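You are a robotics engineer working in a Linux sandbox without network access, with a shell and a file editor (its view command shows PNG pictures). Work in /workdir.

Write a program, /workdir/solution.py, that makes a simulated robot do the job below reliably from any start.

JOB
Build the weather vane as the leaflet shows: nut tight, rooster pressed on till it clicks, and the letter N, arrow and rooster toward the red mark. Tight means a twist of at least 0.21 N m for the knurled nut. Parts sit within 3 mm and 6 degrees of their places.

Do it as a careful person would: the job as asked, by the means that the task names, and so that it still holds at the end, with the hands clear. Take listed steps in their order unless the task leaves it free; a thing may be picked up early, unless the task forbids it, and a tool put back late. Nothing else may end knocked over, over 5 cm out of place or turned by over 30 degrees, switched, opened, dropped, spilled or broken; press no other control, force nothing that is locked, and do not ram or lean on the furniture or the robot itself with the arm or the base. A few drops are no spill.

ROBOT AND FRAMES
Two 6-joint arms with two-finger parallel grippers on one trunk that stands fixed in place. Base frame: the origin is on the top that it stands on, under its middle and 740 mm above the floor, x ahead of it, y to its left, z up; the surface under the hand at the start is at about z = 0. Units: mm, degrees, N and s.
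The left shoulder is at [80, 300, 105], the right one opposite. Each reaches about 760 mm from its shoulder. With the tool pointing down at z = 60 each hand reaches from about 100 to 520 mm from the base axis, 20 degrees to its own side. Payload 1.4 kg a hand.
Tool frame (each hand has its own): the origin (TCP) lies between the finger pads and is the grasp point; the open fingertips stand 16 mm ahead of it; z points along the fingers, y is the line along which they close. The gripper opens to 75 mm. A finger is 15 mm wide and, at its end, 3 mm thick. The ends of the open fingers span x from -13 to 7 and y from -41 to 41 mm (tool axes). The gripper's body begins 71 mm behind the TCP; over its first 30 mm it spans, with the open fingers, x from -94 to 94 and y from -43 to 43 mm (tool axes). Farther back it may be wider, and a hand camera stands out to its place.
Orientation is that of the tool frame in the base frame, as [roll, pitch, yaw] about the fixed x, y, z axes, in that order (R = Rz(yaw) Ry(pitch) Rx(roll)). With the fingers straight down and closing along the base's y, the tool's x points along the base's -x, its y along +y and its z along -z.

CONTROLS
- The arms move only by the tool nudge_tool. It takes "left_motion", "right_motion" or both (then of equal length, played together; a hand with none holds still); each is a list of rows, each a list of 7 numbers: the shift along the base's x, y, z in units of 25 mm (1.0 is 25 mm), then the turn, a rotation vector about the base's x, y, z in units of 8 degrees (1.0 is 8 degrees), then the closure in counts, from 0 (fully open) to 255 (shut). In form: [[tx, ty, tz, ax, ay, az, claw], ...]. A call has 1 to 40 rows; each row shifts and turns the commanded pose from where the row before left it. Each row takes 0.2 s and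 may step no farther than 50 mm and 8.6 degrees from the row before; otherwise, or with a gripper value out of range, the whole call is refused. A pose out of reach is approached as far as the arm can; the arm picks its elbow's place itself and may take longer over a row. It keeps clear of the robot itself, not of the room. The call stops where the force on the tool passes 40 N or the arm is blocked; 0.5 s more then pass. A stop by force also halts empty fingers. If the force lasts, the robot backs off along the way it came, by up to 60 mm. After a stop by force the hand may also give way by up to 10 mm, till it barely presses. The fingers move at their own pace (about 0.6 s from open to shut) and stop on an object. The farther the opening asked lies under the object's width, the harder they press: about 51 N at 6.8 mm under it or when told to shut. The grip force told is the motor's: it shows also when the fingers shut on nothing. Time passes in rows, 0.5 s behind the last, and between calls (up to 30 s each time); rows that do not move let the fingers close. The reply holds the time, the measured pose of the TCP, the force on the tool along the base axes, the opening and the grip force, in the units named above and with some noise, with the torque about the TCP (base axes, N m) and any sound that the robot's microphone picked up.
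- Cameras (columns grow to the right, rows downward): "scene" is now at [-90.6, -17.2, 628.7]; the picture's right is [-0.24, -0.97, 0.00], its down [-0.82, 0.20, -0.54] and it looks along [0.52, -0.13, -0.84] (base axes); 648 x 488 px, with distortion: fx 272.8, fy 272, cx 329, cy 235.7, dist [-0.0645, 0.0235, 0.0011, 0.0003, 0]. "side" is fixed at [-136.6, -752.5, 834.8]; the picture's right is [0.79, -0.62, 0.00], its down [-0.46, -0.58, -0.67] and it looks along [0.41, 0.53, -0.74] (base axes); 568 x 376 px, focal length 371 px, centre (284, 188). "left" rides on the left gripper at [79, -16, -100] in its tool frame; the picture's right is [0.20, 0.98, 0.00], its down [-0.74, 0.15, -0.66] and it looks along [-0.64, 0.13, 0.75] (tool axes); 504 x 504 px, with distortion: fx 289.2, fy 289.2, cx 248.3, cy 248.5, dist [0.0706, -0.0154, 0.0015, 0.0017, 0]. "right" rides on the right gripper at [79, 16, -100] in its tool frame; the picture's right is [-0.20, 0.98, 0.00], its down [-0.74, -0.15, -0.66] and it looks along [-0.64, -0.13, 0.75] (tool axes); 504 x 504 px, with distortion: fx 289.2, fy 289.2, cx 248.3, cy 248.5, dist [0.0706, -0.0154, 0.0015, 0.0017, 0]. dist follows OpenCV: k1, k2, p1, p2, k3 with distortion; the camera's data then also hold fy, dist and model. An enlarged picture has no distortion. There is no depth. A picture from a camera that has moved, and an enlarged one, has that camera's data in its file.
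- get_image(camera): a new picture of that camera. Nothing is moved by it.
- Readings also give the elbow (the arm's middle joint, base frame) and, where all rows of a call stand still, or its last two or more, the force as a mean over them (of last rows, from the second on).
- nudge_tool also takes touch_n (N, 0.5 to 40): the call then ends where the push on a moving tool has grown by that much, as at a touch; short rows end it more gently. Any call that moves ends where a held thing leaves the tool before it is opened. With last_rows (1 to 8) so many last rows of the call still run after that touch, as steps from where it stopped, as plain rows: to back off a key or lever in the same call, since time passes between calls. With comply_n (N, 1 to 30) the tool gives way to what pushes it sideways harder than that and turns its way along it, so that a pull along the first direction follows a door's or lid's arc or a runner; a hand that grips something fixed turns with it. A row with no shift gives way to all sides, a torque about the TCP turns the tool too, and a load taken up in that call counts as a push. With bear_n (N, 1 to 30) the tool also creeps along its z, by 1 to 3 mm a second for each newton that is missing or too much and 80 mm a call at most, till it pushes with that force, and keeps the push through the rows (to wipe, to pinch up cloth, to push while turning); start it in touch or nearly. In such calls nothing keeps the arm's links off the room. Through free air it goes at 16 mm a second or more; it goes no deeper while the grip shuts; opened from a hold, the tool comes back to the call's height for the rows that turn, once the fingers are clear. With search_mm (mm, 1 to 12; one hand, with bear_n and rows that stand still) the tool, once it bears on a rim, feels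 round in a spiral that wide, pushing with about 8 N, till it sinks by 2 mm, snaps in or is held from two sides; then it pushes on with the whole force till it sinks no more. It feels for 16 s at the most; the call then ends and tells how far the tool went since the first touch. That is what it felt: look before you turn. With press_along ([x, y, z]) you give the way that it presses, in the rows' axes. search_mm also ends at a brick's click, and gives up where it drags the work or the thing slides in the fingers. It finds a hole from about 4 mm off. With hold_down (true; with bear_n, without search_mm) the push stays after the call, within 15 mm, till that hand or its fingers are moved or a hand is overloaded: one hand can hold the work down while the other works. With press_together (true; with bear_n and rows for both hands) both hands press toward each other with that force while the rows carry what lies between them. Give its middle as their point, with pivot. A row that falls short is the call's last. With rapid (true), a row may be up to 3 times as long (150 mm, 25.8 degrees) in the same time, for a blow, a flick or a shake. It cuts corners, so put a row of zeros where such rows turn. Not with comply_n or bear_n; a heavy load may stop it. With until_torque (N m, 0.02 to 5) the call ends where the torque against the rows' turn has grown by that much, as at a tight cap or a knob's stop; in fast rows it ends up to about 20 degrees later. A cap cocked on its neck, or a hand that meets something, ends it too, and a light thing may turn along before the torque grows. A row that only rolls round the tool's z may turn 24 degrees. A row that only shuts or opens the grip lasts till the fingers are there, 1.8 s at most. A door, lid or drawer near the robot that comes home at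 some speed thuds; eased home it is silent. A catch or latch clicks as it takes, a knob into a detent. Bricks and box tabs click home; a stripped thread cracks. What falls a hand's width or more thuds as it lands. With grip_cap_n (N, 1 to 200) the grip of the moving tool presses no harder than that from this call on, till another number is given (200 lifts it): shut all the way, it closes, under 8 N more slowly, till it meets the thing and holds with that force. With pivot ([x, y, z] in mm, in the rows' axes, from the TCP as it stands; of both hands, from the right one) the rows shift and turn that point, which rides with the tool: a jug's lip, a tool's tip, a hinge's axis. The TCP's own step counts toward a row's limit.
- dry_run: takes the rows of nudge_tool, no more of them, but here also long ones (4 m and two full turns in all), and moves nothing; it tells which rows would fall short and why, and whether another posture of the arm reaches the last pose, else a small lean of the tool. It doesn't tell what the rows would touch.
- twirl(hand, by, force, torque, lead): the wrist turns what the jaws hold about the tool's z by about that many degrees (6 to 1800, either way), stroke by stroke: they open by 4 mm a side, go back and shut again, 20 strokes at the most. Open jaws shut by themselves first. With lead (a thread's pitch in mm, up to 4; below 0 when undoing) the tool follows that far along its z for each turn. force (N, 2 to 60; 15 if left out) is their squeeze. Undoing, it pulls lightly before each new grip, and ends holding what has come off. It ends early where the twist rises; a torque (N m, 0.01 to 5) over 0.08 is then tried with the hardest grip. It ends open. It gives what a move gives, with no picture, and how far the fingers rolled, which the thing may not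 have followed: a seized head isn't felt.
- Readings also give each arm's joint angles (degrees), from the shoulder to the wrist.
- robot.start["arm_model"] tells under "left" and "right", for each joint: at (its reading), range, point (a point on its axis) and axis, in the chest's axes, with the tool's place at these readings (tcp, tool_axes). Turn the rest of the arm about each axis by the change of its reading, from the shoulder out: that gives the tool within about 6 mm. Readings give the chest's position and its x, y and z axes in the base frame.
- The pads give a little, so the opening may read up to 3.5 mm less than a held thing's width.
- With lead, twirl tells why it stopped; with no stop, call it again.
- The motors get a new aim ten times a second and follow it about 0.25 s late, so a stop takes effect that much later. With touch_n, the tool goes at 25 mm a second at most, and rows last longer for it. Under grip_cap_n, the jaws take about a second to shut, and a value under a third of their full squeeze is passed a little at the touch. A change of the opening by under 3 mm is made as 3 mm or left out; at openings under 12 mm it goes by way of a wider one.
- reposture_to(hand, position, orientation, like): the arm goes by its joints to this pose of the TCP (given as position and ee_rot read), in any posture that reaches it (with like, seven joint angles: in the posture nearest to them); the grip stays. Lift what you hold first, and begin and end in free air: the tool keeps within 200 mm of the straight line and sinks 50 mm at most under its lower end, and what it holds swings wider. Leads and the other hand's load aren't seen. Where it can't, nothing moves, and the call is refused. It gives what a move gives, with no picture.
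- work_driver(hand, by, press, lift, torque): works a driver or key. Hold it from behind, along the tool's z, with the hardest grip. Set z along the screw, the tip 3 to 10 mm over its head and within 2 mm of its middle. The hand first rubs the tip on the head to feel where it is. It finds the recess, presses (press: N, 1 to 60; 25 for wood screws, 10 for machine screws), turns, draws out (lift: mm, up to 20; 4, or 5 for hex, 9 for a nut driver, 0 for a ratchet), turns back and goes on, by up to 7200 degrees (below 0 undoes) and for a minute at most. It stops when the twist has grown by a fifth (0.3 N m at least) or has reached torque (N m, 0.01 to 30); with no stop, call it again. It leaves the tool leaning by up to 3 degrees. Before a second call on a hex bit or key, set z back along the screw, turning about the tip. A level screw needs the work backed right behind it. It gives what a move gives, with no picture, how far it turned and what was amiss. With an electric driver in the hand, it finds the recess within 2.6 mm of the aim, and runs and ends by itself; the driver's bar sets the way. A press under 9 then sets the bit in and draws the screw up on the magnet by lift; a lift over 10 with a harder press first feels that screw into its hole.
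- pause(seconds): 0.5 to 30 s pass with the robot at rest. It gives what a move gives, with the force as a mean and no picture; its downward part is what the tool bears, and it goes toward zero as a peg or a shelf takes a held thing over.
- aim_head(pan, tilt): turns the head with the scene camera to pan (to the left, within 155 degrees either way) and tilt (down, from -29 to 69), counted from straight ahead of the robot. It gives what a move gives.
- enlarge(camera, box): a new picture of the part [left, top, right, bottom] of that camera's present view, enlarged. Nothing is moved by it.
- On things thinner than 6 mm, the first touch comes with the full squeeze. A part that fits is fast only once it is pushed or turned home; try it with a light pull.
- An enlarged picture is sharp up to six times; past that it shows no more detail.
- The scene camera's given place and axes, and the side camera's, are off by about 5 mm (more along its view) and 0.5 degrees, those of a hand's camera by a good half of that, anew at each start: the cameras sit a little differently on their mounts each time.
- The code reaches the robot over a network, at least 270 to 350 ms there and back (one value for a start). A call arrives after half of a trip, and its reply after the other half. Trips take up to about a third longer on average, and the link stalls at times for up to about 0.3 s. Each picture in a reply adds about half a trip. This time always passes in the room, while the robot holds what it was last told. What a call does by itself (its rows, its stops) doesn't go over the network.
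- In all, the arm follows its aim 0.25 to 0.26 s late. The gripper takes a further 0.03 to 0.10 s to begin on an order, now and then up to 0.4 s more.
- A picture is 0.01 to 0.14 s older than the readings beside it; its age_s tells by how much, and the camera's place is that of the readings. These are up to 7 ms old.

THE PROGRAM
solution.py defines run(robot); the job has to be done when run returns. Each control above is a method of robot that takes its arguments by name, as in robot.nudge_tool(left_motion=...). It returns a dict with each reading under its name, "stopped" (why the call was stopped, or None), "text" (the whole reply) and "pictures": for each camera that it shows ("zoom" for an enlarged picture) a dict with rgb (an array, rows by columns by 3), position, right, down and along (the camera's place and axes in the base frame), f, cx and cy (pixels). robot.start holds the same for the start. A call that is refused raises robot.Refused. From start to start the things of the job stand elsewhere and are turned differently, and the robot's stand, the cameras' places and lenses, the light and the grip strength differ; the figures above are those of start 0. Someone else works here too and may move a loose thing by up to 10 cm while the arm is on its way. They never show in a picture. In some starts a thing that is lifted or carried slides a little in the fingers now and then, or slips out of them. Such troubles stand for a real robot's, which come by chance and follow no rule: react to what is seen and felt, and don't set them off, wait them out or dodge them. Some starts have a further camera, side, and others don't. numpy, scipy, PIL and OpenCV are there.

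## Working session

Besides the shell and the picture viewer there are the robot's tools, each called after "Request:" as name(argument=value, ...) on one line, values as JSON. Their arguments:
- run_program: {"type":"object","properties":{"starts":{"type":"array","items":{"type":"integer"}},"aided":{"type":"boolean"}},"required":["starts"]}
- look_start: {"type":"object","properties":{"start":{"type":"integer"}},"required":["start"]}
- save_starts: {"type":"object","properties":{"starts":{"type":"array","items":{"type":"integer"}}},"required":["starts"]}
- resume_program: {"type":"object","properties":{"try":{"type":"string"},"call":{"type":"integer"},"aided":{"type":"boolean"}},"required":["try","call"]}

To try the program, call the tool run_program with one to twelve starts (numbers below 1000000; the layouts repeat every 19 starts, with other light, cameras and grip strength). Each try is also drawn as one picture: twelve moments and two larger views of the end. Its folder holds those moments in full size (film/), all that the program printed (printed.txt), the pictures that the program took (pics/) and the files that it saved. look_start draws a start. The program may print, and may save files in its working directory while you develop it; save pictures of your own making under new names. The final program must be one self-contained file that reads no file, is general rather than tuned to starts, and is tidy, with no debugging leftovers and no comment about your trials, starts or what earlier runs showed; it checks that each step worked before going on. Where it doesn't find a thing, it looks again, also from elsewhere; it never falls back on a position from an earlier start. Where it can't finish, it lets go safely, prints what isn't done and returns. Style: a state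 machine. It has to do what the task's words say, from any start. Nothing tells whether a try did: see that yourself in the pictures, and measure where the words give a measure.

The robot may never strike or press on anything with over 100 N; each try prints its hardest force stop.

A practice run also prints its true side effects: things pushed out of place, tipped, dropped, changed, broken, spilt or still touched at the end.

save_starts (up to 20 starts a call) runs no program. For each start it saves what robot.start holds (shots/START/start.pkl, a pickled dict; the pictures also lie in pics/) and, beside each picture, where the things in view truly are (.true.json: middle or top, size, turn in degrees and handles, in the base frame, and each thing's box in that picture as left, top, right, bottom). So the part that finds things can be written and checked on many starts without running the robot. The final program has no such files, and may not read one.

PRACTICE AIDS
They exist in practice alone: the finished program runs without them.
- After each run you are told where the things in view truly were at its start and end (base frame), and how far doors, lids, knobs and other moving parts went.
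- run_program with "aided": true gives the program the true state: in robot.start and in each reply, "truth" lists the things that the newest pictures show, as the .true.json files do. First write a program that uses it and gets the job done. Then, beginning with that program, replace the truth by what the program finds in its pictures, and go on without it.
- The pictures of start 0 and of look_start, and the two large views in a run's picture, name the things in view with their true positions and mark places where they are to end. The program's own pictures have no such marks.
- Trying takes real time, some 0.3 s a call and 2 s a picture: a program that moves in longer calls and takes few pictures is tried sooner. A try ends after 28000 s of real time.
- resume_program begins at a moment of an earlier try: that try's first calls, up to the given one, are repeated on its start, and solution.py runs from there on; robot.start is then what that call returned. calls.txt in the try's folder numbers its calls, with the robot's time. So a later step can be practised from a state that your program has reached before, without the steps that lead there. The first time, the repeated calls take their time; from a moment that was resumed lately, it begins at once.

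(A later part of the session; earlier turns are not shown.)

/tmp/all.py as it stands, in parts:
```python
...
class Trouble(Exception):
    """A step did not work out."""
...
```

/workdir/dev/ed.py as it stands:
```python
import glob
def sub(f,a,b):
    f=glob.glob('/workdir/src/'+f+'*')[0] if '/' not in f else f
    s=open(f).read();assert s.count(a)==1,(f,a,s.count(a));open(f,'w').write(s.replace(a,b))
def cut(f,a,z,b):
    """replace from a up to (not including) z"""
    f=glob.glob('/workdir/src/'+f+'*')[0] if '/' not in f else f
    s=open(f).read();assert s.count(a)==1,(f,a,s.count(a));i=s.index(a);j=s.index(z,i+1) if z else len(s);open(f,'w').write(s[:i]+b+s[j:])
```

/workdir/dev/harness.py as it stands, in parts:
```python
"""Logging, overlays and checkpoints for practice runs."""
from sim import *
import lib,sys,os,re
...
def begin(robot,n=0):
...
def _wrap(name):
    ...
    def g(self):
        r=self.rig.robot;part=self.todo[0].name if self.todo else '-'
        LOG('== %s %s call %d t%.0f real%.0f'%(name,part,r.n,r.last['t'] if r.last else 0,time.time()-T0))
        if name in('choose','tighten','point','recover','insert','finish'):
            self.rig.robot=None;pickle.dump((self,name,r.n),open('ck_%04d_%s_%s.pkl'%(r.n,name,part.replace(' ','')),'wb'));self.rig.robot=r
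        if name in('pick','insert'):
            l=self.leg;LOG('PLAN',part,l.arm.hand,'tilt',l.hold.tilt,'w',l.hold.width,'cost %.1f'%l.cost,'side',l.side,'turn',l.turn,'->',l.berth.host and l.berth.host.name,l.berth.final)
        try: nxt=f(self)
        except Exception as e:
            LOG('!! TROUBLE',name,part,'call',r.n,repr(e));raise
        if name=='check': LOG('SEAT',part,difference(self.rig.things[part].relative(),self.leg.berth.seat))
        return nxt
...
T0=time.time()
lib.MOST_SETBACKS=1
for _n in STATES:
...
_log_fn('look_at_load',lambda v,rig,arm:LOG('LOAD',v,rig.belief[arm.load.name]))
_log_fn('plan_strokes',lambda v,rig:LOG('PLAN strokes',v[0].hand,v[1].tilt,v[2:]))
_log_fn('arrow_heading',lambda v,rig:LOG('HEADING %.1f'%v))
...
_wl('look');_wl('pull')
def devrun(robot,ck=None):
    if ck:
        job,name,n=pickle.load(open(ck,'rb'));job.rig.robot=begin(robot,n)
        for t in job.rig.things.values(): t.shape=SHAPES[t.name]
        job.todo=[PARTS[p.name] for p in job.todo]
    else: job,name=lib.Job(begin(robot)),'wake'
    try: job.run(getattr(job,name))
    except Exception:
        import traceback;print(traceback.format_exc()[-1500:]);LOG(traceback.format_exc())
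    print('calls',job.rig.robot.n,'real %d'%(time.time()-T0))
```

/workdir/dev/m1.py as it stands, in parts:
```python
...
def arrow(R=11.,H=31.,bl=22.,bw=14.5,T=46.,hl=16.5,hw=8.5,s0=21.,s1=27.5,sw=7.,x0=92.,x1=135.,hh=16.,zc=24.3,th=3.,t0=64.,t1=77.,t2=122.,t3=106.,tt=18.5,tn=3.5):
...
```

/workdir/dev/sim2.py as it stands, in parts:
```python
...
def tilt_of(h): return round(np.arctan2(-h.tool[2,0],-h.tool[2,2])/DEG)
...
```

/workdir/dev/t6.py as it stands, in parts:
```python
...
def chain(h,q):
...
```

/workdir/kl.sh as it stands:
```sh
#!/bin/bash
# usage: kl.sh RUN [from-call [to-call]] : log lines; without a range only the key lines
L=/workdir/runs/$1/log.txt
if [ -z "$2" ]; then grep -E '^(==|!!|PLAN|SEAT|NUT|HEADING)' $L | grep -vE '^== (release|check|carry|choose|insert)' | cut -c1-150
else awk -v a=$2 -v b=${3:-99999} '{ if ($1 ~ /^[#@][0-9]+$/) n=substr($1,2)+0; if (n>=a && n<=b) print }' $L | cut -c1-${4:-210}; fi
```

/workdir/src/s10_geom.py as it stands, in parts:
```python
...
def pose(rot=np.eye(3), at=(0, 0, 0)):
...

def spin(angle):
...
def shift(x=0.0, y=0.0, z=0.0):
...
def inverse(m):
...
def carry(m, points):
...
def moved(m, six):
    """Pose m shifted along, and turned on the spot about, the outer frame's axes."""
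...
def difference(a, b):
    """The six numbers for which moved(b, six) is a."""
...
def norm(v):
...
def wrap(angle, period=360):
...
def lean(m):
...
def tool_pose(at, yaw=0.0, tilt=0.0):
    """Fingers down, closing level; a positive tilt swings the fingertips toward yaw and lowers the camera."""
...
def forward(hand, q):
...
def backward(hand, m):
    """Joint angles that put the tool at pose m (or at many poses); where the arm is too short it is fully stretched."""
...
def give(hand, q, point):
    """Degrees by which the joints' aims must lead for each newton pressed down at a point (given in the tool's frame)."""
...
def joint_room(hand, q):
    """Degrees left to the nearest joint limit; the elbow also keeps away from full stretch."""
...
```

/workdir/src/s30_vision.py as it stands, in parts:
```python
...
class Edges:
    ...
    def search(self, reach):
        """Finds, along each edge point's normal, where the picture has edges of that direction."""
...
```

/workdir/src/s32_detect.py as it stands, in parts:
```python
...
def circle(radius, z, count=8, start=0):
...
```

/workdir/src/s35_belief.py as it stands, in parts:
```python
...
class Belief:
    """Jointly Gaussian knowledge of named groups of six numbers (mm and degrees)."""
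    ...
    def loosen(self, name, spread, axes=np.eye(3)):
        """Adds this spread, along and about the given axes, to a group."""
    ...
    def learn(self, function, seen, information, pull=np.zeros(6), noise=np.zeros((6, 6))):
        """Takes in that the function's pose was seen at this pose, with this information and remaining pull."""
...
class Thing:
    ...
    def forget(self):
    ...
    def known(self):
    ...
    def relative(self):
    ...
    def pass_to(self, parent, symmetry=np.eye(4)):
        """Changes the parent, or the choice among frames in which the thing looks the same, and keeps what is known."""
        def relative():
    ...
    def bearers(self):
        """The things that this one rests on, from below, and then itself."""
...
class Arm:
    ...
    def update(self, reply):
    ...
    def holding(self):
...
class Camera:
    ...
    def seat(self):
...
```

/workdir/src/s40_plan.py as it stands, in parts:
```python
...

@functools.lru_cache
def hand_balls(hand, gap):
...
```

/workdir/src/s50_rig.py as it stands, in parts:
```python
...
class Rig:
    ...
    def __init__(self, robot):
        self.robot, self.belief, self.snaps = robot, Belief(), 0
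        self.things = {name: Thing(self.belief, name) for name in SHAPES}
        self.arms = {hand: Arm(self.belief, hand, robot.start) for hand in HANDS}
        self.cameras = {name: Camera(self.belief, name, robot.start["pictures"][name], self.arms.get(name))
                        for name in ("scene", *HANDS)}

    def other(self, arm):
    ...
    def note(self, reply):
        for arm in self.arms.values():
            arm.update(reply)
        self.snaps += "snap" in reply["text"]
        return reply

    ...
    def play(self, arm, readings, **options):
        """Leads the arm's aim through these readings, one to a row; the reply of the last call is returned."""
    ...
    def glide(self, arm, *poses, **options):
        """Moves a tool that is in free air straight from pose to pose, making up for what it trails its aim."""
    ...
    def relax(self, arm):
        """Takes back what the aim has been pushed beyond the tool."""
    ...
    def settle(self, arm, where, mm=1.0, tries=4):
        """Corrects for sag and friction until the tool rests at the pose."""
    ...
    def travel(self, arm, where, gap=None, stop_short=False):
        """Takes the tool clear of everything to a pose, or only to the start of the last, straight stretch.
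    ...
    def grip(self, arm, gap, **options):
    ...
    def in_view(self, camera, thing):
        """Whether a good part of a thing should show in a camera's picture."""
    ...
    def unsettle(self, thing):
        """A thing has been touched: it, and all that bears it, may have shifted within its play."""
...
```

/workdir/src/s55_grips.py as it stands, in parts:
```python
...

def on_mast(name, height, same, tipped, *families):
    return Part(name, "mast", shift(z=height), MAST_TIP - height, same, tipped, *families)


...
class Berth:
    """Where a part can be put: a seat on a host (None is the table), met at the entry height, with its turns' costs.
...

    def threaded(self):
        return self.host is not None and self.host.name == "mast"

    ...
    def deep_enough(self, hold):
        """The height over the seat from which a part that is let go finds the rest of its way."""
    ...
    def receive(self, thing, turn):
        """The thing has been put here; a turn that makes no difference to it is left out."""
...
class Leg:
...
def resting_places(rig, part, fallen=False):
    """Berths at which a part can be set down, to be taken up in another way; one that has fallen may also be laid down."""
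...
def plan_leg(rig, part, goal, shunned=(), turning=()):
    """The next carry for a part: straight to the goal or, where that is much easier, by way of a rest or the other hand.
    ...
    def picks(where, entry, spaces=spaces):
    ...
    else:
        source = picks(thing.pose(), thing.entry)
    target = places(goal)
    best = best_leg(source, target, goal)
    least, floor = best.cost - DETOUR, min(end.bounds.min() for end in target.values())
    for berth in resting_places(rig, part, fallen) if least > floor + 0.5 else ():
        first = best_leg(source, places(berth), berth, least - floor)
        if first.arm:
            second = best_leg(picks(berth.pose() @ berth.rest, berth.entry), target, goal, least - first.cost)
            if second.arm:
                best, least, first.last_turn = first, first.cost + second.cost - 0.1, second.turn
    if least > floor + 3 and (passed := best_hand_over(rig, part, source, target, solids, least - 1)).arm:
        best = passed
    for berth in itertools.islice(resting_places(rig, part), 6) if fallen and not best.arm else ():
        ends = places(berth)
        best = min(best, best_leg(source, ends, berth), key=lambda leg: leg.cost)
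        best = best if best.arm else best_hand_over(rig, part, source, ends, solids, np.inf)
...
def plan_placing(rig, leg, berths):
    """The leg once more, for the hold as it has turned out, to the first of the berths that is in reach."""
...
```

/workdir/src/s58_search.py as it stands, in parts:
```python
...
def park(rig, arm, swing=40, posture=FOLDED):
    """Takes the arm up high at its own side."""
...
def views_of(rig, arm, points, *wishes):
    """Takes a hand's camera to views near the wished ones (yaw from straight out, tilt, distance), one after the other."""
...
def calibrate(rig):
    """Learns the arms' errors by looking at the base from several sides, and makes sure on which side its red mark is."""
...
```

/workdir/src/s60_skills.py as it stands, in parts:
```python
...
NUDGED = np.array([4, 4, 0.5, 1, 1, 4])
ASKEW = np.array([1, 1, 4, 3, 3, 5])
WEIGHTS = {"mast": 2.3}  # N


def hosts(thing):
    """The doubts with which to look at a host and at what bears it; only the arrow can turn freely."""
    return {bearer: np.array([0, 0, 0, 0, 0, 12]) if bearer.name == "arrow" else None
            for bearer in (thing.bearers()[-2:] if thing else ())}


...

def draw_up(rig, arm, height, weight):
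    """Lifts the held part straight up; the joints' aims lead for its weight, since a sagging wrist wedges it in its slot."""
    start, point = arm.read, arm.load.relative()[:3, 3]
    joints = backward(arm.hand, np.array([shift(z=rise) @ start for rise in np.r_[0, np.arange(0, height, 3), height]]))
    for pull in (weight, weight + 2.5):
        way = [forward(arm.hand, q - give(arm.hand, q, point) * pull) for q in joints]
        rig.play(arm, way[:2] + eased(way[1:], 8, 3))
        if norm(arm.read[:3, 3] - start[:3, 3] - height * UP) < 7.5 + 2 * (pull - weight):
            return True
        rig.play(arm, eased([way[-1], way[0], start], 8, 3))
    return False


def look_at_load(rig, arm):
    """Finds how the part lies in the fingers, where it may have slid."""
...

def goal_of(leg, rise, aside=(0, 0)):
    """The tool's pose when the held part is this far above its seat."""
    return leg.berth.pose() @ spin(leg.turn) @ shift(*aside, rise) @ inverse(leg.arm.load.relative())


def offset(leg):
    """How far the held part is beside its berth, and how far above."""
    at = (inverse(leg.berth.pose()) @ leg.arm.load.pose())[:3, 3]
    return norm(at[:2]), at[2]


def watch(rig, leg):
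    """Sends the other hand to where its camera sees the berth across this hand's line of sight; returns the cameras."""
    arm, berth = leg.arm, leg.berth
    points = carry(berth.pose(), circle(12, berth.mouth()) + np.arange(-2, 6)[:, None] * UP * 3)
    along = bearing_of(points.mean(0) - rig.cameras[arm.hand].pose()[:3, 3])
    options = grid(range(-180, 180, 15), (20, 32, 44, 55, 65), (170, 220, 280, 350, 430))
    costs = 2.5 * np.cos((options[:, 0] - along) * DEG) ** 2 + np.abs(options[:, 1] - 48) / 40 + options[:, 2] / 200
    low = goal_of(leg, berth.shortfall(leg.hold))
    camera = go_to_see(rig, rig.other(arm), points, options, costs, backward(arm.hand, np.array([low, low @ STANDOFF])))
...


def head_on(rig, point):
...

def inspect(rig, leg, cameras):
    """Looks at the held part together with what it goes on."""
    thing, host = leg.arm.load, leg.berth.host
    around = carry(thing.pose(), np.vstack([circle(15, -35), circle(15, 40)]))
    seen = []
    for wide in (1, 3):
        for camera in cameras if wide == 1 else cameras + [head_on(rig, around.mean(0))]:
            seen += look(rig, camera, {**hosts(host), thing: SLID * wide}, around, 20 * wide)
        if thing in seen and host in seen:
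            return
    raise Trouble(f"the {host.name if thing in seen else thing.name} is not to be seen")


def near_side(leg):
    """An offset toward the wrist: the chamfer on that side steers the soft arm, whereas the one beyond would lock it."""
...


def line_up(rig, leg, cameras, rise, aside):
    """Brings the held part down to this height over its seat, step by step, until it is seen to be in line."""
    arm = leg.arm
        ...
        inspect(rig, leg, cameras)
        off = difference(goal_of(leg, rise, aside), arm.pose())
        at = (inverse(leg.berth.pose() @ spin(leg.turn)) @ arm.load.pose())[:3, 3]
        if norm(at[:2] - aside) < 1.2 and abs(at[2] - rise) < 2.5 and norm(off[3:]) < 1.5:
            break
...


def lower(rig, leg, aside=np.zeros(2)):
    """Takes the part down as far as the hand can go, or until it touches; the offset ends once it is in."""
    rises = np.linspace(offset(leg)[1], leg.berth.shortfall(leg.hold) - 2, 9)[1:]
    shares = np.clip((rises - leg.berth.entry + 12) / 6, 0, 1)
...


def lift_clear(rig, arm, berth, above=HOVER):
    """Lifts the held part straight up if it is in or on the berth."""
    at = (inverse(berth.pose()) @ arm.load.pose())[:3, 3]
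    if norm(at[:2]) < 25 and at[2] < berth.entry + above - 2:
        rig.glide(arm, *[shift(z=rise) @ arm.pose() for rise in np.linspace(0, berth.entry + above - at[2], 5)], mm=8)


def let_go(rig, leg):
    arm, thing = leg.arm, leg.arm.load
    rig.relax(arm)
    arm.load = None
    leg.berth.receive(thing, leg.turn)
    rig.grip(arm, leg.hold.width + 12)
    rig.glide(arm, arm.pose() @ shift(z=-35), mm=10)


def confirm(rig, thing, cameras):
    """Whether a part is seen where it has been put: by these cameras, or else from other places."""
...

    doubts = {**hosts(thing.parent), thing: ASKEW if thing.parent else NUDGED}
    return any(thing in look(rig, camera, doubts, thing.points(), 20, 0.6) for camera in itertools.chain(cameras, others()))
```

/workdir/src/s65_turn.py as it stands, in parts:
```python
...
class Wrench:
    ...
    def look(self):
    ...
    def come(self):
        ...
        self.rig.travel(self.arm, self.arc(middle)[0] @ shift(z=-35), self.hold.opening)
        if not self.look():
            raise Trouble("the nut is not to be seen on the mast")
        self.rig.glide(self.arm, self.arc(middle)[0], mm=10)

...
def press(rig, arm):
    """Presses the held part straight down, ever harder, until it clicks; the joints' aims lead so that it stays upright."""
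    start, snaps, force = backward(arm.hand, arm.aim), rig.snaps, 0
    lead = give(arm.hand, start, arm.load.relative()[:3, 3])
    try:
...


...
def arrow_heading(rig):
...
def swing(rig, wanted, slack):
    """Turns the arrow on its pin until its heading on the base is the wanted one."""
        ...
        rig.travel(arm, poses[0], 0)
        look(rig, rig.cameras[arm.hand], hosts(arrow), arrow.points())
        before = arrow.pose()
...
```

```bash
cd /workdir/dev && python3 - <<'E'
from ed import *
# ---- s55
sub('s55','''    def threaded(self):''','''    def place(self, turn=0):
        """The pose of a part that has been put here."""
        return self.pose() @ spin(turn) @ self.rest

    def threaded(self):''')
sub('s55','picks(berth.pose() @ berth.rest, berth.entry)','picks(berth.place(), berth.entry)')
sub('s55','''def on_mast(name''','''def on_mast(name''')
# ---- s50
sub('s50','''        self.robot, self.belief, self.snaps = robot, Belief(), 0''','''        self.robot, self.belief, self.clicked = robot, Belief(), False''')
sub('s50','''        self.snaps += "snap" in reply["text"]''','''        self.clicked |= "snap" in reply["text"]''')
# ---- s60
cut('s60','def hosts(thing):','def draw_up','''def borne(rig, host):
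    return [thing for thing in rig.things.values() if thing.parent is host]


def around(rig, host, thing, doubt):
    """The doubts with which to look at a thing and, before it, at its host, at what bears that and at what else that bears."""
    others = host.bearers()[-2:] + borne(rig, host) if isinstance(host, Thing) else []
    return {**{other: SWUNG if other.name == "arrow" else None for other in others if other is not thing}, thing: doubt}


def reach_for(rig, thing, leg):
    """Brings the open fingers round a part, looking on the way, since it may have been moved."""
    arm, tool, camera = leg.arm, leg.hold.tool, rig.cameras[leg.arm.hand]
    thing.pass_to(thing.parent, leg.side)
    planned, in_hand = thing.pose(), isinstance(thing.parent, Arm)

    def look_again():
        if thing not in look(rig, camera, around(rig, thing.parent, thing, SLID if in_hand else NUDGED), thing.points(), 20):
            thing.lost = not in_hand
            raise Trouble(f"the {thing.name} is not where it was")
        if norm(thing.pose()[:3, 3] - planned[:3, 3]) > 15:
            raise Trouble(f"the {thing.name} has moved")

    rig.travel(arm, planned @ tool @ STANDOFF, leg.hold.opening, stop_short=True)
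    if not rig.in_view(camera, thing):
        for _ in views_of(rig, arm, thing.points(), (0, 25, 220)):
            look_again()
        rig.travel(arm, thing.pose() @ tool @ STANDOFF, leg.hold.opening)
    for stages in ((50, 24), (0,)):
        if rig.in_view(camera, thing):
            look_again()
        rig.glide(arm, *[thing.pose() @ tool @ shift(z=-back) for back in stages], mm=12)
    rig.settle(arm, thing.pose() @ tool, 1.4)


def take(rig, thing, leg):
    """Shuts the fingers, which centre and square the part, and lifts it free or has the other hand let go of it."""
    arm, hold = leg.arm, leg.hold
    rig.grip(arm, 0, grip_cap_n=200)
    if abs(arm.gap - hold.width + 1.2) > 3.3:
        rig.grip(arm, hold.opening)
        raise Trouble(f"the fingers missed the {thing.name}")
    parent, anchor = thing.parent, thing.relative()
    if isinstance(parent, Thing):
        rig.unsettle(parent)
    thing.pass_to(arm)
    arm.load, arm.grasp = thing, arm.gap
    squared = 0 if thing.shape.sphere else 1
    rig.belief.loosen(thing.name, (0.7, 3, 0.7, 1 + 2 * squared, 1.5, 1 + 2 * squared), thing.anchor[:3, :3].T)
    rig.belief.learn(lambda: thing.relative() @ hold.tool, np.eye(4), np.diag([0, 2, 0, 2 * squared, 0, 2 * squared]))
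    if isinstance(parent, Arm):
        withdraw(rig, parent, 16, 50)
    elif not draw_up(rig, arm, thing.entry + 16, WEIGHTS.get(thing.name, 0.5)):
        arm.load = None
        thing.put(parent, anchor, ON_TABLE / 4, thing.entry)
        rig.grip(arm, hold.opening)
        raise Trouble(f"the {thing.name} is stuck")


def withdraw(rig, arm, spare=13, back=35):
    """Opens the fingers a little and takes them straight back."""
    arm.load = None
    rig.grip(arm, arm.gap + spare)
    rig.glide(arm, arm.pose() @ shift(z=-back), mm=10)


''')
sub('s60','''ASKEW = np.array([1, 1, 4, 3, 3, 5])
''','''ASKEW = np.array([1, 1, 4, 3, 3, 5])
SWUNG = np.array([0, 0, 0, 0, 0, 12])
''')
cut('s60','def goal_of(','def watch(','''def goal_of(leg, rise, aside=(0, 0)):
    """The tool's pose when the held part is this far above its seat."""
    return leg.berth.pose() @ spin(leg.turn) @ shift(*aside, rise) @ leg.berth.rest @ inverse(leg.arm.load.relative())


def offset(leg):
    """Where the held part is, counted from its seat."""
    return carry(inverse(leg.berth.pose() @ spin(leg.turn)), leg.arm.load.pose()[:3, 3]) - leg.berth.rest[:3, 3]


''')
cut('s60','def inspect(','def near_side(','''def inspect(rig, leg, cameras):
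    """Looks at the held part together with what it goes on; the mast, where it is hidden, shows by what sits on it."""
    thing, host = leg.arm.load, leg.berth.host
    points = carry(thing.pose(), np.vstack([circle(15, -35), circle(15, 40)]))
    seen, marks = set(), {host, *borne(rig, host)} if leg.berth.threaded() else {host}
    for wide in (1, 3):
        for camera in cameras if wide == 1 else cameras + [head_on(rig, points.mean(0))]:
            seen.update(look(rig, camera, around(rig, host, thing, SLID * wide), points, 20 * wide))
        if thing in seen and seen & marks:
            return
    raise Trouble(f"the {host.name if thing in seen else thing.name} is not to be seen")


''')
sub('s60','''        off = difference(goal_of(leg, rise, aside), arm.pose())
        at = (inverse(leg.berth.pose() @ spin(leg.turn)) @ arm.load.pose())[:3, 3]
''','''        at, off = offset(leg), difference(goal_of(leg, rise, aside), arm.pose())
''')
sub('s60','offset(leg)[1], leg.berth','offset(leg)[2], leg.berth')
cut('s60','def lift_clear(','def confirm(','''def lift_clear(rig, arm, berth, above=HOVER):
    """Lifts the held part straight up if it is in or on the berth."""
    at = arm.load.pose()[:3, 3] - berth.place()[:3, 3]
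    if norm(at[:2]) < 25 and at[2] < berth.entry + above - 2:
        rig.glide(arm, *[shift(z=rise) @ arm.pose() for rise in np.linspace(0, berth.entry + above - at[2], 5)], mm=8)


def let_go(rig, leg):
    rig.relax(leg.arm)
    leg.berth.receive(leg.arm.load, leg.turn)
    withdraw(rig, leg.arm)


''')
sub('s60','''    doubts = {**hosts(thing.parent), thing: ASKEW if thing.parent else NUDGED}
''','''    doubts = around(rig, thing.parent, thing, ASKEW + SWUNG * (thing.name == "arrow") if thing.parent else NUDGED)
''')
# ---- s65
cut('s65','    start, snaps, force =','@functools.lru_cache','''    start, force = backward(arm.hand, arm.aim), 0
    lead = give(arm.hand, start, arm.load.relative()[:3, 3])
    while not rig.clicked and force < 30 and joint_room(arm.hand, start + lead * force) > -3:
        rig.play(arm, [forward(arm.hand, start + lead * (force + more)) for more in (0.75, 1.5, 1.5, 1.5)])
        force += 1.5


''')
sub('s65','look(rig, rig.cameras[arm.hand], hosts(arrow), arrow.points())','look(rig, rig.cameras[arm.hand], around(rig, arrow.parent, arrow, SWUNG), arrow.points())')
E
grep -n "hosts(" /workdir/src/*.py
```

```text
(no output)
```

```bash
cd /workdir && cat > src/s70_job.py <<'E'
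# ---------------------------------------------------------------- the job

DITHER = np.array([(0, 0), (0, 0), (1.5, 0), (-1.5, 0), (0, 1.5), (0, -1.5)])
MOST_TRIES = 14  # for one step of the leaflet; then the part is put away


class Job:
    """The state machine: each state does one step, checks it, and returns the next state."""

    def __init__(self, robot):
        self.rig, self.todo = Rig(robot), list(PARTS.values())
        self.home = self.survey  # where to go on after a setback
        self.tries, self.shunned, self.hitches = 0, [], 0
        self.leg = self.origin = self.cameras = self.spot = None
        for name, slot in SLOTS.items():
            self.rig.things[name].put(self.rig.things["holder"], slot, IN_SLOT, PARTS[name].entry)

    def run(self, state):
        while state:
            try:
                state = state()
            except (Trouble, self.rig.robot.Refused) as trouble:
                print(f"{state.__name__}: {trouble}")
                self.tries += 1
                state = None if state in (self.give_up, self.finish) else self.recover

    @property
    def part(self):
        return self.todo[0]

    @property
    def thing(self):
        return self.rig.things[self.part.name]

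    def goal(self, turns=None):
        part = self.part
        if turns is None:
            turns = {turn: abs(wrap(turn)) / 180 for turn in ANY_TURN} if part.name == "arrow" else dict.fromkeys(part.same, 0)
        return Berth(self.rig.things[part.host], part.seat, part.entry, turns, True)

    def seated(self):
        off = inverse(self.part.seat) @ self.thing.relative()
        return (self.thing.parent is self.rig.things[self.part.host] and norm(off[:2, 3]) < 3 and lean(off) < 6
                and off[2, 3] < (6 if self.part.name == "nut" else 3) and (self.rig.clicked or self.part.name != "rooster"))

    def wake(self):
        for arm in self.rig.arms.values():
            at = arm.pose()[:3, 3]
            self.rig.glide(arm, tool_pose(at + 20 * UP), tool_pose((at[0] - 20, at[1], 270), 0, 35))
        return self.survey

    def survey(self):
        search(self.rig, [self.rig.things[name] for name in PATTERNS])
        calibrate(self.rig)
        self.home = self.choose
        return self.choose

    def choose(self):
        """Decides what the part at hand needs next."""
        if self.tries > MOST_TRIES:
            return self.give_up
        if not self.thing.known():
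            return self.find
        if self.seated():
            return {"nut": self.tighten, "rooster": self.point}.get(self.part.name, self.next_step)
        self.tries += 1
        if self.part.name == "rooster" and not isinstance(self.thing.parent, Arm):
            return self.offer_arrow
        self.leg = plan_leg(self.rig, self.part, self.goal(), self.shunned)
        return self.pick

    def find(self):
        """Looks for a lost part in the berths near where it was lost, and then all over the table."""
        rig, thing, holder = self.rig, self.thing, self.rig.things["holder"]
        cameras = [rig.cameras[self.leg.arm.hand]]
        berths = [(berth, turn) for berth, turn in ((self.leg.berth, self.leg.turn), (self.origin, 0))
                  if berth and berth.host and norm((berth.pose()[:3, 3] - self.spot)[:2]) < 30]
        if thing.parent is holder:
            holder.lost = True
            search(rig, [holder], cameras)
        for berth, turn in berths:
            berth.receive(thing, turn)
            if confirm(rig, thing, []):
                return self.choose
        thing.forget()
        search(rig, [thing], cameras)
        return self.choose

    def offer_arrow(self):
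        """Turns the arrow to where a hand can best bring the rooster to it."""
        turns = {turn: (turn != 0) * 0.5 + abs(wrap(turn)) / 200 for turn in ANY_TURN}
        self.leg = plan_leg(self.rig, self.part, self.goal(turns), self.shunned, [self.rig.things["arrow"]])
        if self.leg.last_turn:
            swing(self.rig, arrow_heading(self.rig) + self.leg.last_turn, 4)
        self.leg = plan_leg(self.rig, self.part, self.goal(), self.shunned)
        return self.pick

    def pick(self):
        rig, thing, other = self.rig, self.thing, self.rig.other(self.leg.arm)
        self.spot = thing.pose()[:3, 3]
        self.origin = None if other.load else Berth(thing.parent, thing.relative(), thing.entry, {0: 0})
        if not other.load:
            park(rig, other)
        reach_for(rig, thing, self.leg)
        take(rig, thing, self.leg)
        self.hitches = 0
        return self.carry

    def carry(self):
        """Takes the part over its berth or, where this hold does not serve for that, over a resting place."""
        rig, arm = self.rig, self.leg.arm
        wanted = [self.leg.berth] if self.hitches < 2 and self.tries <= MOST_TRIES else []
        look_at_load(rig, arm)
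        self.leg = plan_placing(rig, self.leg, itertools.chain(wanted, resting_places(rig, self.part, True)))
        park(rig, rig.other(arm))
        rig.travel(arm, goal_of(self.leg, self.leg.berth.entry + HOVER))
        if self.leg.berth.aloft:
            return self.choose
        self.cameras = watch(rig, self.leg) if self.leg.berth.host else [rig.cameras[arm.hand]]
        return self.insert if self.leg.berth.host else self.set_down

    def set_down(self):
        look_at_load(self.rig, self.leg.arm)
        self.rig.settle(self.leg.arm, goal_of(self.leg, 6))
        lower(self.rig, self.leg)
        return self.release

    def insert(self):
        """Lines the part up and lowers it until it is seen to have gone in."""
        rig, leg, berth = self.rig, self.leg, self.leg.berth
        rig.clicked = False
        for aside in near_side(leg) + DITHER:
            line_up(rig, leg, self.cameras, berth.entry + 4, aside)
            lower(rig, leg, aside)
            inspect(rig, leg, self.cameras)
            if rig.clicked or norm(offset(leg)[:2]) < 3.5 and offset(leg)[2] < berth.deep_enough(leg.hold):
                return self.click if berth.final and self.part.name == "rooster" else self.release
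            rig.relax(leg.arm)
            lift_clear(rig, leg.arm, berth, 7)
        raise Trouble(f"the {self.part.name} does not go in")

    def click(self):
        press(self.rig, self.leg.arm)
        if not self.rig.clicked:
            raise Trouble("the rooster did not click")
        return self.release

    def release(self):
        self.spot = self.thing.pose()[:3, 3]
        let_go(self.rig, self.leg)
        return self.check

    def check(self):
        if not confirm(self.rig, self.thing, self.cameras):
            self.thing.forget()
            raise Trouble(f"the {self.thing.name} is not where it was put")
        return self.choose

    def tighten(self):
        tighten(self.rig)
        return self.next_step

    def point(self):
        """Turns the arrow to the red mark, and makes sure that it stays there when the hands have left."""
        swing(self.rig, 0, 1.8)
        self.finish()
        if not confirm(self.rig, self.rig.things["arrow"], []) or abs(arrow_heading(self.rig)) > 3.2:
            raise Trouble("the arrow does not point to the red mark")
        return self.next_step

    def next_step(self):
        self.todo.pop(0)
        self.tries, self.shunned = 0, []
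        return self.choose if self.todo else self.finish

    def finish(self):
        for arm in self.rig.arms.values():
            park(self.rig, arm)

    def recover(self):
        """Gets the arms out of any push, and goes on with what they still hold."""
        if self.tries > MOST_TRIES + 4:
            return self.give_up
        for arm in self.rig.arms.values():
            if arm.load and not arm.holding():
                self.spot = arm.load.pose()[:3, 3]
                arm.load.forget()
                arm.load = None
            self.rig.relax(arm)
        if not self.leg:
            return self.home
        self.shunned.append(self.leg)
        self.hitches += 1
        if not self.leg.arm.load:
            return self.home
        if self.rig.clicked and self.part.name == "rooster":
            return self.release
        for berth in filter(None, (self.origin, self.leg.berth)):
            lift_clear(self.rig, self.leg.arm, berth)
        return self.carry

    def give_up(self):
        """Says what remains to be done; a part that could not be put away is lowered until it touches, and let go."""
        print("Not done:", ", ".join(part.name for part in self.todo))
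        for arm in self.rig.arms.values():
            if arm.load:
                self.rig.glide(arm, shift(z=-arm.load.points()[:, 2].min()) @ arm.pose(), mm=5, touch_n=10)
                self.rig.relax(arm)
                withdraw(self.rig, arm)
        return self.finish


def run(robot):
    job = Job(robot)
    job.run(job.wake)
E
cd dev && python3 - <<'E'
from ed import *
sub('s60','''SWUNG = np.array([0, 0, 0, 0, 0, 12])
''','''SWUNG = np.array([0, 0, 0, 0, 0, 12])
LOOSE = {"arrow": SWUNG, "holder": NUDGED}
''')
sub('s60','''{other: SWUNG if other.name == "arrow" else None for''','''{other: LOOSE.get(other.name) for''')
sub('s60','''ASKEW + SWUNG * (thing.name == "arrow") if''','''ASKEW + LOOSE.get(thing.name, 0) if''')
H='/workdir/dev/harness.py'
sub(H,"""'tilt',l.hold.tilt,'w',l.hold.width,'cost %.1f'%l.cost,'side',l.side,'turn',l.turn,'->',l.berth.host and l.berth.host.name,l.berth.final)""",
"""'tilt',tilt_of(l.hold),'w',l.hold.width,'cost %.1f'%l.cost,'turn',l.turn,'->',l.berth.host and l.berth.host.name,'final' if l.berth.final else 'aloft' if l.berth.aloft else 'rest')""")
sub(H,"v[1].tilt","tilt_of(v[1])")
sub(H,"from sim import *","from sim2 import *")
sub(H,"lib.MOST_SETBACKS=1","lib.MOST_TRIES=6")
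sub(H,"        job.todo=[PARTS[p.name] for p in job.todo]\n","""        job.todo=[PARTS[p.name] for p in job.todo]
        for k,v in dict(tries=0,shunned=[],hitches=0,spot=None).items():
            if not hasattr(job,k): setattr(job,k,v)
        if not hasattr(job.rig,'clicked'): job.rig.clicked=False
        job.home=job.choose
""")
E
cat sol_dev.py; cat lib.py; python3 -c "import harness"; ls /workdir/runs/024_start9/ck* /workdir/runs/024_start4/ck* | grep -E "arrow|nut"
```

```text
import sys;sys.path.insert(0,'/workdir/dev')
from harness import *
def run(robot):
    devrun(robot)
import glob,os
for _f in sorted(glob.glob('/workdir/src/s*.py')):
    exec(compile(open(_f).read(),_f,'exec'),globals())
np.set_printoptions(precision=2,suppress=True,linewidth=200)
/workdir/runs/024_start4/ck_0467_choose_nut.pkl
/workdir/runs/024_start4/ck_0480_insert_nut.pkl
/workdir/runs/024_start4/ck_0493_tighten_nut.pkl
/workdir/runs/024_start4/ck_0600_choose_arrow.pkl
/workdir/runs/024_start4/ck_0614_insert_arrow.pkl
/workdir/runs/024_start4/ck_0630_recover_arrow.pkl
/workdir/runs/024_start4/ck_0637_insert_arrow.pkl
/workdir/runs/024_start4/ck_0649_finish_arrow.pkl
/workdir/runs/024_start9/ck_0390_choose_nut.pkl
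/workdir/runs/024_start9/ck_0403_insert_nut.pkl
/workdir/runs/024_start9/ck_0417_tighten_nut.pkl
/workdir/runs/024_start9/ck_0524_choose_arrow.pkl
/workdir/runs/024_start9/ck_0536_insert_arrow.pkl
/workdir/runs/024_start9/ck_0550_recover_arrow.pkl
/workdir/runs/024_start9/ck_0557_insert_arrow.pkl
/workdir/runs/024_start9/ck_0570_finish_arrow.pkl
```

```bash
cd /workdir/dev && python3 - <<'E'
from ed import *
H='/workdir/dev/harness.py'
sub(H,"def devrun(robot,ck=None):","def devrun(robot,ck=None,only=None):")
sub(H,"""name=lib.Job(begin(robot)),'wake'
""","""name=lib.Job(begin(robot)),'wake'
    if only: job.todo=[PARTS[n] for n in only]
""")
sub('s65','''        if not self.look():
            raise''','''        if not self.look():
            self.nut.lost = True
            raise''')
E
cat > /workdir/solution.py <<'E'
import sys;sys.path.insert(0,'/workdir/dev')
from harness import *
def run(robot):
    devrun(robot,only=['mast','arrow','rooster'])
E
python3 -c "import harness"
```

```text
(no output)
```

Request:
run_program(starts=[15,5])

```text
start 15: the program ran to its end; ended at 267 s after 136 calls; force stops 0; side effects: none; picture: runs/025_start15/film.png
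truly, at the start (base frame, mm): vane mast middle [397.0, 248.0, 115.0], turned -72.0 degrees; spacer sleeve middle [343.0, 101.0, 13.0], turned -144.0 degrees; large copper ball middle [242.0, -236.0, 25.0], turned 110.0 degrees; compass cross middle [428.0, -298.0, 12.0], turned 137.0 degrees; north letter middle [277.0, 325.0, 41.0], turned -72.0 degrees; east letter middle [314.0, 211.0, 41.0], turned -72.0 degrees; south letter middle [259.0, 382.0, 41.0], turned -72.0 degrees; west letter middle [296.0, 268.0, 41.0], turned -72.0 degrees; small copper ball middle [268.0, -25.0, 16.0], turned -177.0 degrees; vane arrow middle [567.0, 174.0, 23.0], turned -66.0 degrees; knurled nut middle [133.0, -211.0, 7.0], turned -100.0 degrees; copper rooster middle [354.0, 381.0, 70.0], turned -72.0 degrees; letter holder middle [329.0, 310.0, 22.0], turned -72.0 degrees; arrow stand middle [519.0, 223.0, 16.0], turned -85.0 degrees; weather vane leaflet middle [699.0, -235.0, 133.0], turned -91.0 degrees; porch watering can middle [740.0, 400.0, 151.0], turned -85.0 degrees
truly, at the end (base frame, mm): vane mast middle [390.0, 0.0, 128.0], turned -89.0 degrees; spacer sleeve middle [343.0, 101.0, 13.0], turned -144.0 degrees; large copper ball middle [242.0, -236.0, 25.0], turned 110.0 degrees; compass cross middle [428.0, -298.0, 12.0], turned 137.0 degrees; north letter middle [277.0, 325.0, 41.0], turned -72.0 degrees; east letter middle [315.0, 211.0, 41.0], turned -72.0 degrees; south letter middle [259.0, 382.0, 41.0], turned -72.0 degrees; west letter middle [296.0, 268.0, 41.0], turned -72.0 degrees; small copper ball middle [268.0, -25.0, 16.0], turned -177.0 degrees; vane arrow middle [387.0, -6.0, 227.0], turned -121.0 degrees; knurled nut middle [133.0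, -211.0, 7.0], turned -100.0 degrees; copper rooster middle [354.0, 381.0, 70.0], turned -72.0 degrees; letter holder middle [329.0, 311.0, 22.0], turned -72.0 degrees
offer_arrow: no hand can bring the rooster to its place
offer_arrow: no hand can bring the rooster to its place
offer_arrow: no hand can bring the rooster to its place
offer_arrow: no hand can bring the rooster to its place
Not done: rooster
calls 136 real 215

start 5: the program ran to its end; ended at 588 s after 362 calls; force stops 0; side effects: none; picture: runs/025_start5/film.png
truly, at the start (base frame, mm): vane mast middle [331.0, -62.0, 115.0], turned -98.0 degrees; spacer sleeve middle [227.0, -223.0, 13.0], turned -88.0 degrees; large copper ball middle [186.0, -587.0, 25.0], turned 31.0 degrees; compass cross middle [360.0, -498.0, 12.0], turned 100.0 degrees; north letter middle [258.0, 60.0, 41.0], turned -98.0 degrees; east letter middle [240.0, -59.0, 41.0], turned -98.0 degrees; south letter middle [266.0, 119.0, 41.0], turned -98.0 degrees; west letter middle [249.0, 1.0, 41.0], turned -98.0 degrees; small copper ball middle [275.0, -680.0, 16.0], turned -79.0 degrees; vane arrow middle [535.0, 59.0, 23.0], turned -91.0 degrees; knurled nut middle [43.0, -445.0, 7.0], turned -15.0 degrees; copper rooster middle [351.0, 76.0, 70.0], turned -98.0 degrees; arrow stand middle [450.0, 20.0, 16.0], turned -90.0 degrees; weather vane leaflet middle [668.0, -461.0, 133.0], turned -86.0 degrees; letter holder middle [298.0, 24.0, 22.0], turned -98.0 degrees; porch watering can middle [690.0, 150.0, 151.0], turned -85.0 degrees
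truly, at the end (base frame, mm): vane mast middle [340.0, -250.0, 128.0], turned -180.0 degrees; spacer sleeve middle [227.0, -223.0, 13.0], turned -88.0 degrees; large copper ball middle [186.0, -587.0, 25.0], turned 31.0 degrees; compass cross middle [360.0, -498.0, 12.0], turned 100.0 degrees; north letter middle [258.0, 60.0, 41.0], turned -98.0 degrees; east letter middle [240.0, -59.0, 41.0], turned -98.0 degrees; south letter middle [266.0, 119.0, 41.0], turned -98.0 degrees; west letter middle [249.0, 1.0, 41.0], turned -98.0 degrees; small copper ball middle [275.0, -680.0, 16.0], turned -79.0 degrees; vane arrow middle [443.0, 409.0, 10.0], turned 138.0 degrees; knurled nut middle [43.0, -445.0, 7.0], turned -15.0 degrees; copper rooster middle [351.0, 76.0, 70.0], turned -98.0 degrees
carry: the arrow slipped out of the fingers
find: nowhere to be seen: arrow
find: nowhere to be seen: arrow
choose: no hand can bring the arrow to its place
Not done: arrow, rooster
calls 362 real 540
```

```bash
cd /workdir && ./kl.sh 025_start5 | tail -22; ./kl.sh 025_start15 | tail -12
```

```text
PLAN mast right tilt 64 w 12 cost 0.3 turn 270 -> base final
PLAN mast right tilt 64 w 12 cost 0.0 turn 270 -> base final
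SEAT mast [ 0.32 0.32 0.01 0.17 -0.01 0.62]
== pick arrow call 86 t147 real121
PLAN arrow left tilt 30 w 21.8 cost 0.7 turn 0 -> None rest
== set_down arrow call 100 t184 real147
SEAT arrow [0.25 1.01 0. 0.02 0.03 0.4 ]
== pick arrow call 107 t192 real155
PLAN arrow right tilt 42 w 21.8 cost 0.1 turn 0 -> mast final
!! TROUBLE carry arrow call 120 Trouble('the arrow slipped out of the fingers')
== recover arrow call 120 t223 real178
== find arrow call 122 t225 real179
!! TROUBLE find arrow call 211 Trouble('nowhere to be seen: arrow')
== recover arrow call 211 t361 real305
== find arrow call 213 t363 real306
!! TROUBLE find arrow call 307 Trouble('nowhere to be seen: arrow')
== recover arrow call 307 t504 real454
== find arrow call 309 t506 real456
!! TROUBLE choose arrow call 358 Trouble('no hand can bring the arrow to its place')
== recover arrow call 358 t560 real535
== give_up arrow call 360 t582 real538
== finish arrow call 360 t582 real538
== offer_arrow rooster call 113 t214 real177
HEADING 118.7
HEADING 118.7
HEADING 49.4
HEADING -31.4
!! TROUBLE offer_arrow rooster call 130 Trouble('no hand can bring the rooster to its place')
== recover rooster call 130 t251 real205
== offer_arrow rooster call 132 t254 real207
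!! TROUBLE offer_arrow rooster call 132 Trouble('no hand can bring the rooster to its place')
== recover rooster call 132 t254 real209
== give_up rooster call 134 t258 real211
== finish rooster call 134 t258 real211
```

View /workdir/runs/025_start5/film.png

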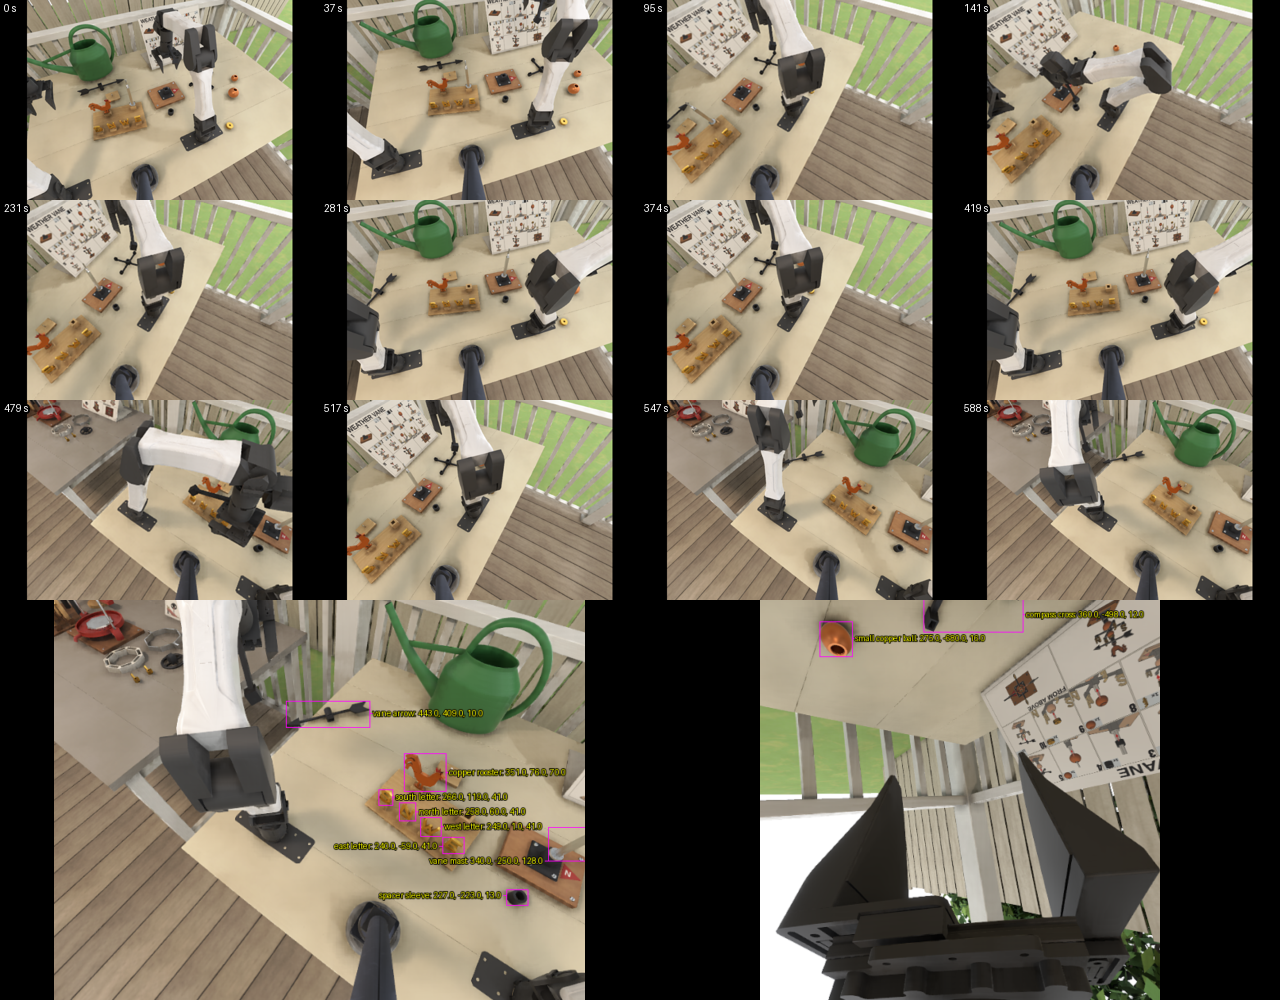

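```bash
cd /workdir && ./kl.sh 025_start5 96 122 260 | grep -v "^ @"; cat runs/025_start5/printed.txt | head; ls runs/025_start5
```

```text
#96 t170.6 l n7 d[ 0.3 -0.3 15.1 -0.2 0.1 -0.3] c255 -> p[532.8, 68.6, 56.2] F[-0.9, 0.1, -1.1] M[0.0, -0.02, -0.01] gap21.3/57 
== carry arrow call 96 t171 real134
LOAD True [-0.3 -1.24 0.33 -0.1 -0.05 -0.06]
#98 t173.5 l n6 d[-34.2 1.5 61.1 0. -0. 0. ] c255 -> p[499.5, 69.2, 119.0] F[5.7, -3.2, 0.8] M[-0.01, 0.03, -0.03] gap21.3/57 
#99 t182.4 l n40 d[-185.1 194.7 -46.5 8.7 11.7 -79.3] c255 -> p[314.3, 265.3, 74.6] F[0.7, 0.3, 0.1] M[0.02, 0.01, -0.03] gap21.3/58 
#100 t183.7 l n2 d[ -0. -8.6 -15.2 0. 0. -0. ] c255 -> p[315.2, 256.6, 59.7] F[0.4, 0.2, 0.0] M[0.02, 0.01, 0.01] gap21.3/57 
== set_down arrow call 100 t184 real147
LOAD True [-0.29 -1.42 0.45 -0.07 -0.09 -0.09]
#102 t185.5 l n2 d[-0.5 -1.7 -8.8 -0.1 0.1 0.1] c255 -> p[314.9, 255.2, 50.7] F[0.5, 0.8, -0.1] M[0.0, 0.01, -0.01] gap21.3/57 
#103 t187.2 l n4 d[-0. -0. -8. 0. 0. -0.] c255 {'touch_n': 15} -> p[314.6, 255.0, 44.6] F[1.1, 2.0, 9.2] M[0.16, 0.08, -0.05] gap21.3/57 
== release arrow call 103 t187 real151
#104 t188.3 l n1 d[ 0.3 -0. 1.5 0.1 -0.3 0. ] c255 -> p[314.8, 255.4, 44.7] F[-1.1, 0.6, 5.5] M[0.09, 0.02, 0.0] gap21.3/57 
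#105 t189.6 l n1 d[0. 0. 0. 0. 0. 0.] c138 -> p[314.9, 255.1, 44.1] F[0.93, 0.66, 2.08] M[0.07, -0.01, 0.03] gap34.2/0 
#106 t191.7 l n6 d[-0.3 17.1 30.5 -0.1 -0. 0. ] c138 -> p[314.9, 271.3, 73.2] F[-0.5, 0.8, -0.6] M[0.02, -0.02, 0.02] gap34.2/0 
== check arrow call 106 t192 real154
SEAT arrow [0.25 1.01 0. 0.02 0.03 0.4 ]
== choose arrow call 107 t192 real155
== pick arrow call 107 t192 real155
PLAN arrow right tilt 42 w 21.8 cost 0.1 turn 0 -> mast final
#108 t193.8 l n3 d[-0.1 6.9 12.2 -0. -0. 0. ] c138 -> p[314.9, 278.3, 86.1] F[-0.5, -0.2, -1.5] M[-0.03, -0.01, 0.02] gap34.2/0 
#109 t198.7 l n20 d[-72.3 175.9 199.5 11.1 -21.3 128.3] c0 -> p[242.7, 455.2, 285.2] F[0.7, -0.3, -0.1] M[0.0, 0.01, -0.03] gap74.9/0 
#110 t205.2 r n28 d[ 64. 643.2 -158.5 -32.5 4.8 128.3] c99 -> p[312.7, 185.0, 142.0] F[-2.1, -3.1, -1.5] M[-0.02, -0.01, -0.02] gap46.0/0 
#112 t208.8 r n10 d[ -1. 60.6 -63.3 0.8 0.5 -0.2] c99 -> p[312.4, 245.7, 78.8] F[-2.5, -4.7, -1.5] M[0.0, -0.01, 0.0] gap46.0/0 
#114 t211.1 r n4 d[ -2.4 16.1 -17.4 -0.2 -0. -0.1] c99 -> p[309.1, 262.6, 60.1] F[-3.1, -6.4, -1.1] M[0.03, -0.03, 0.02] gap46.0/0 
#115 t212.2 r n1 d[ 1.7 1.6 2.3 -0.2 -0.1 -0.3] c99 -> p[311.2, 264.0, 63.4] F[-2.1, -3.4, -0.5] M[-0.01, 0.0, 0.04] gap46.0/0 
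#116 t213.4 r n1 d[0. 0. 0. 0. 0. 0.] c255 {'grip_cap_n': 200} -> p[311.7, 263.6, 63.0] F[0.52, -0.58, 1.67] M[-0.11, -0.01, 0.01] gap21.3/57 
#117 t215.5 r n6 d[ 1.3 0.8 18. 0.2 -0.2 -0.1] c255 -> p[311.9, 264.0, 79.2] F[-2.8, -5.7, -1.6] M[0.04, -0.02, 0.03] gap21.3/57 
== carry arrow call 117 t216 real170
LOAD True [-1. 2.48 -1.31 -0.45 -0.08 -0.16]
#119 t218.4 r n6 d[ 1.9 -52. 56.7 -0.1 -0.1 0. ] c255 -> p[314.2, 212.8, 133.8] F[3.0, 5.3, 0.7] M[0.0, -0.03, -0.03] gap21.3/57 
#120 t223.0 r n38 d[ 20.7 -459.2 167.4 24.2 21.1 -85.9] c255 -> p[318.6, 173.3, 424.6] F[-0.3, 0.7, -0.3] M[0.03, -0.01, 0.03] gap0.0/42 heard: thud, thud | stopped in row 16 (right hand): the held thing left the tool; the commanded pose is now the measured on
!! TROUBLE carry arrow call 120 Trouble('the arrow slipped out of the fingers')
== recover arrow call 120 t223 real178
#121 t224.1 r n1 d[0. 0. 0. 0. 0. 0.] c255 -> p[318.5, 173.3, 424.6] F[0.16, 0.03, 0.01] M[-0.02, 0.02, 0.01] gap0.0/42 
#122 t225.1 l n1 d[ 0.3 0.9 -0.2 -0.2 -0.4 -0.2] c0 -> p[243.1, 456.0, 285.3] F[-0.9, -0.4, -1.6] M[-0.03, 0.04, -0.03] gap74.9/0 
== choose arrow call 122 t225 real179
== find arrow call 122 t225 real179
carry: the arrow slipped out of the fingers
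find: nowhere to be seen: arrow
find: nowhere to be seen: arrow
choose: no hand can bring the arrow to its place
Not done: arrow, rooster
calls 362 real 540
calls.txt
ck_0049_choose_mast.pkl
ck_0062_insert_mast.pkl
ck_0086_choose_arrow.pkl
ck_0086_choose_mast.pkl
ck_0107_choose_arrow.pkl
ck_0120_recover_arrow.pkl
ck_0122_choose_arrow.pkl
ck_0211_recover_arrow.pkl
ck_0213_choose_arrow.pkl
ck_0307_recover_arrow.pkl
ck_0309_choose_arrow.pkl
ck_0358_choose_arrow.pkl
ck_0358_recover_arrow.pkl
ck_0360_choose_arrow.pkl
ck_0360_finish_arrow.pkl
film
film.png
log.txt
m
ov
pics
printed.txt
solution.py
```

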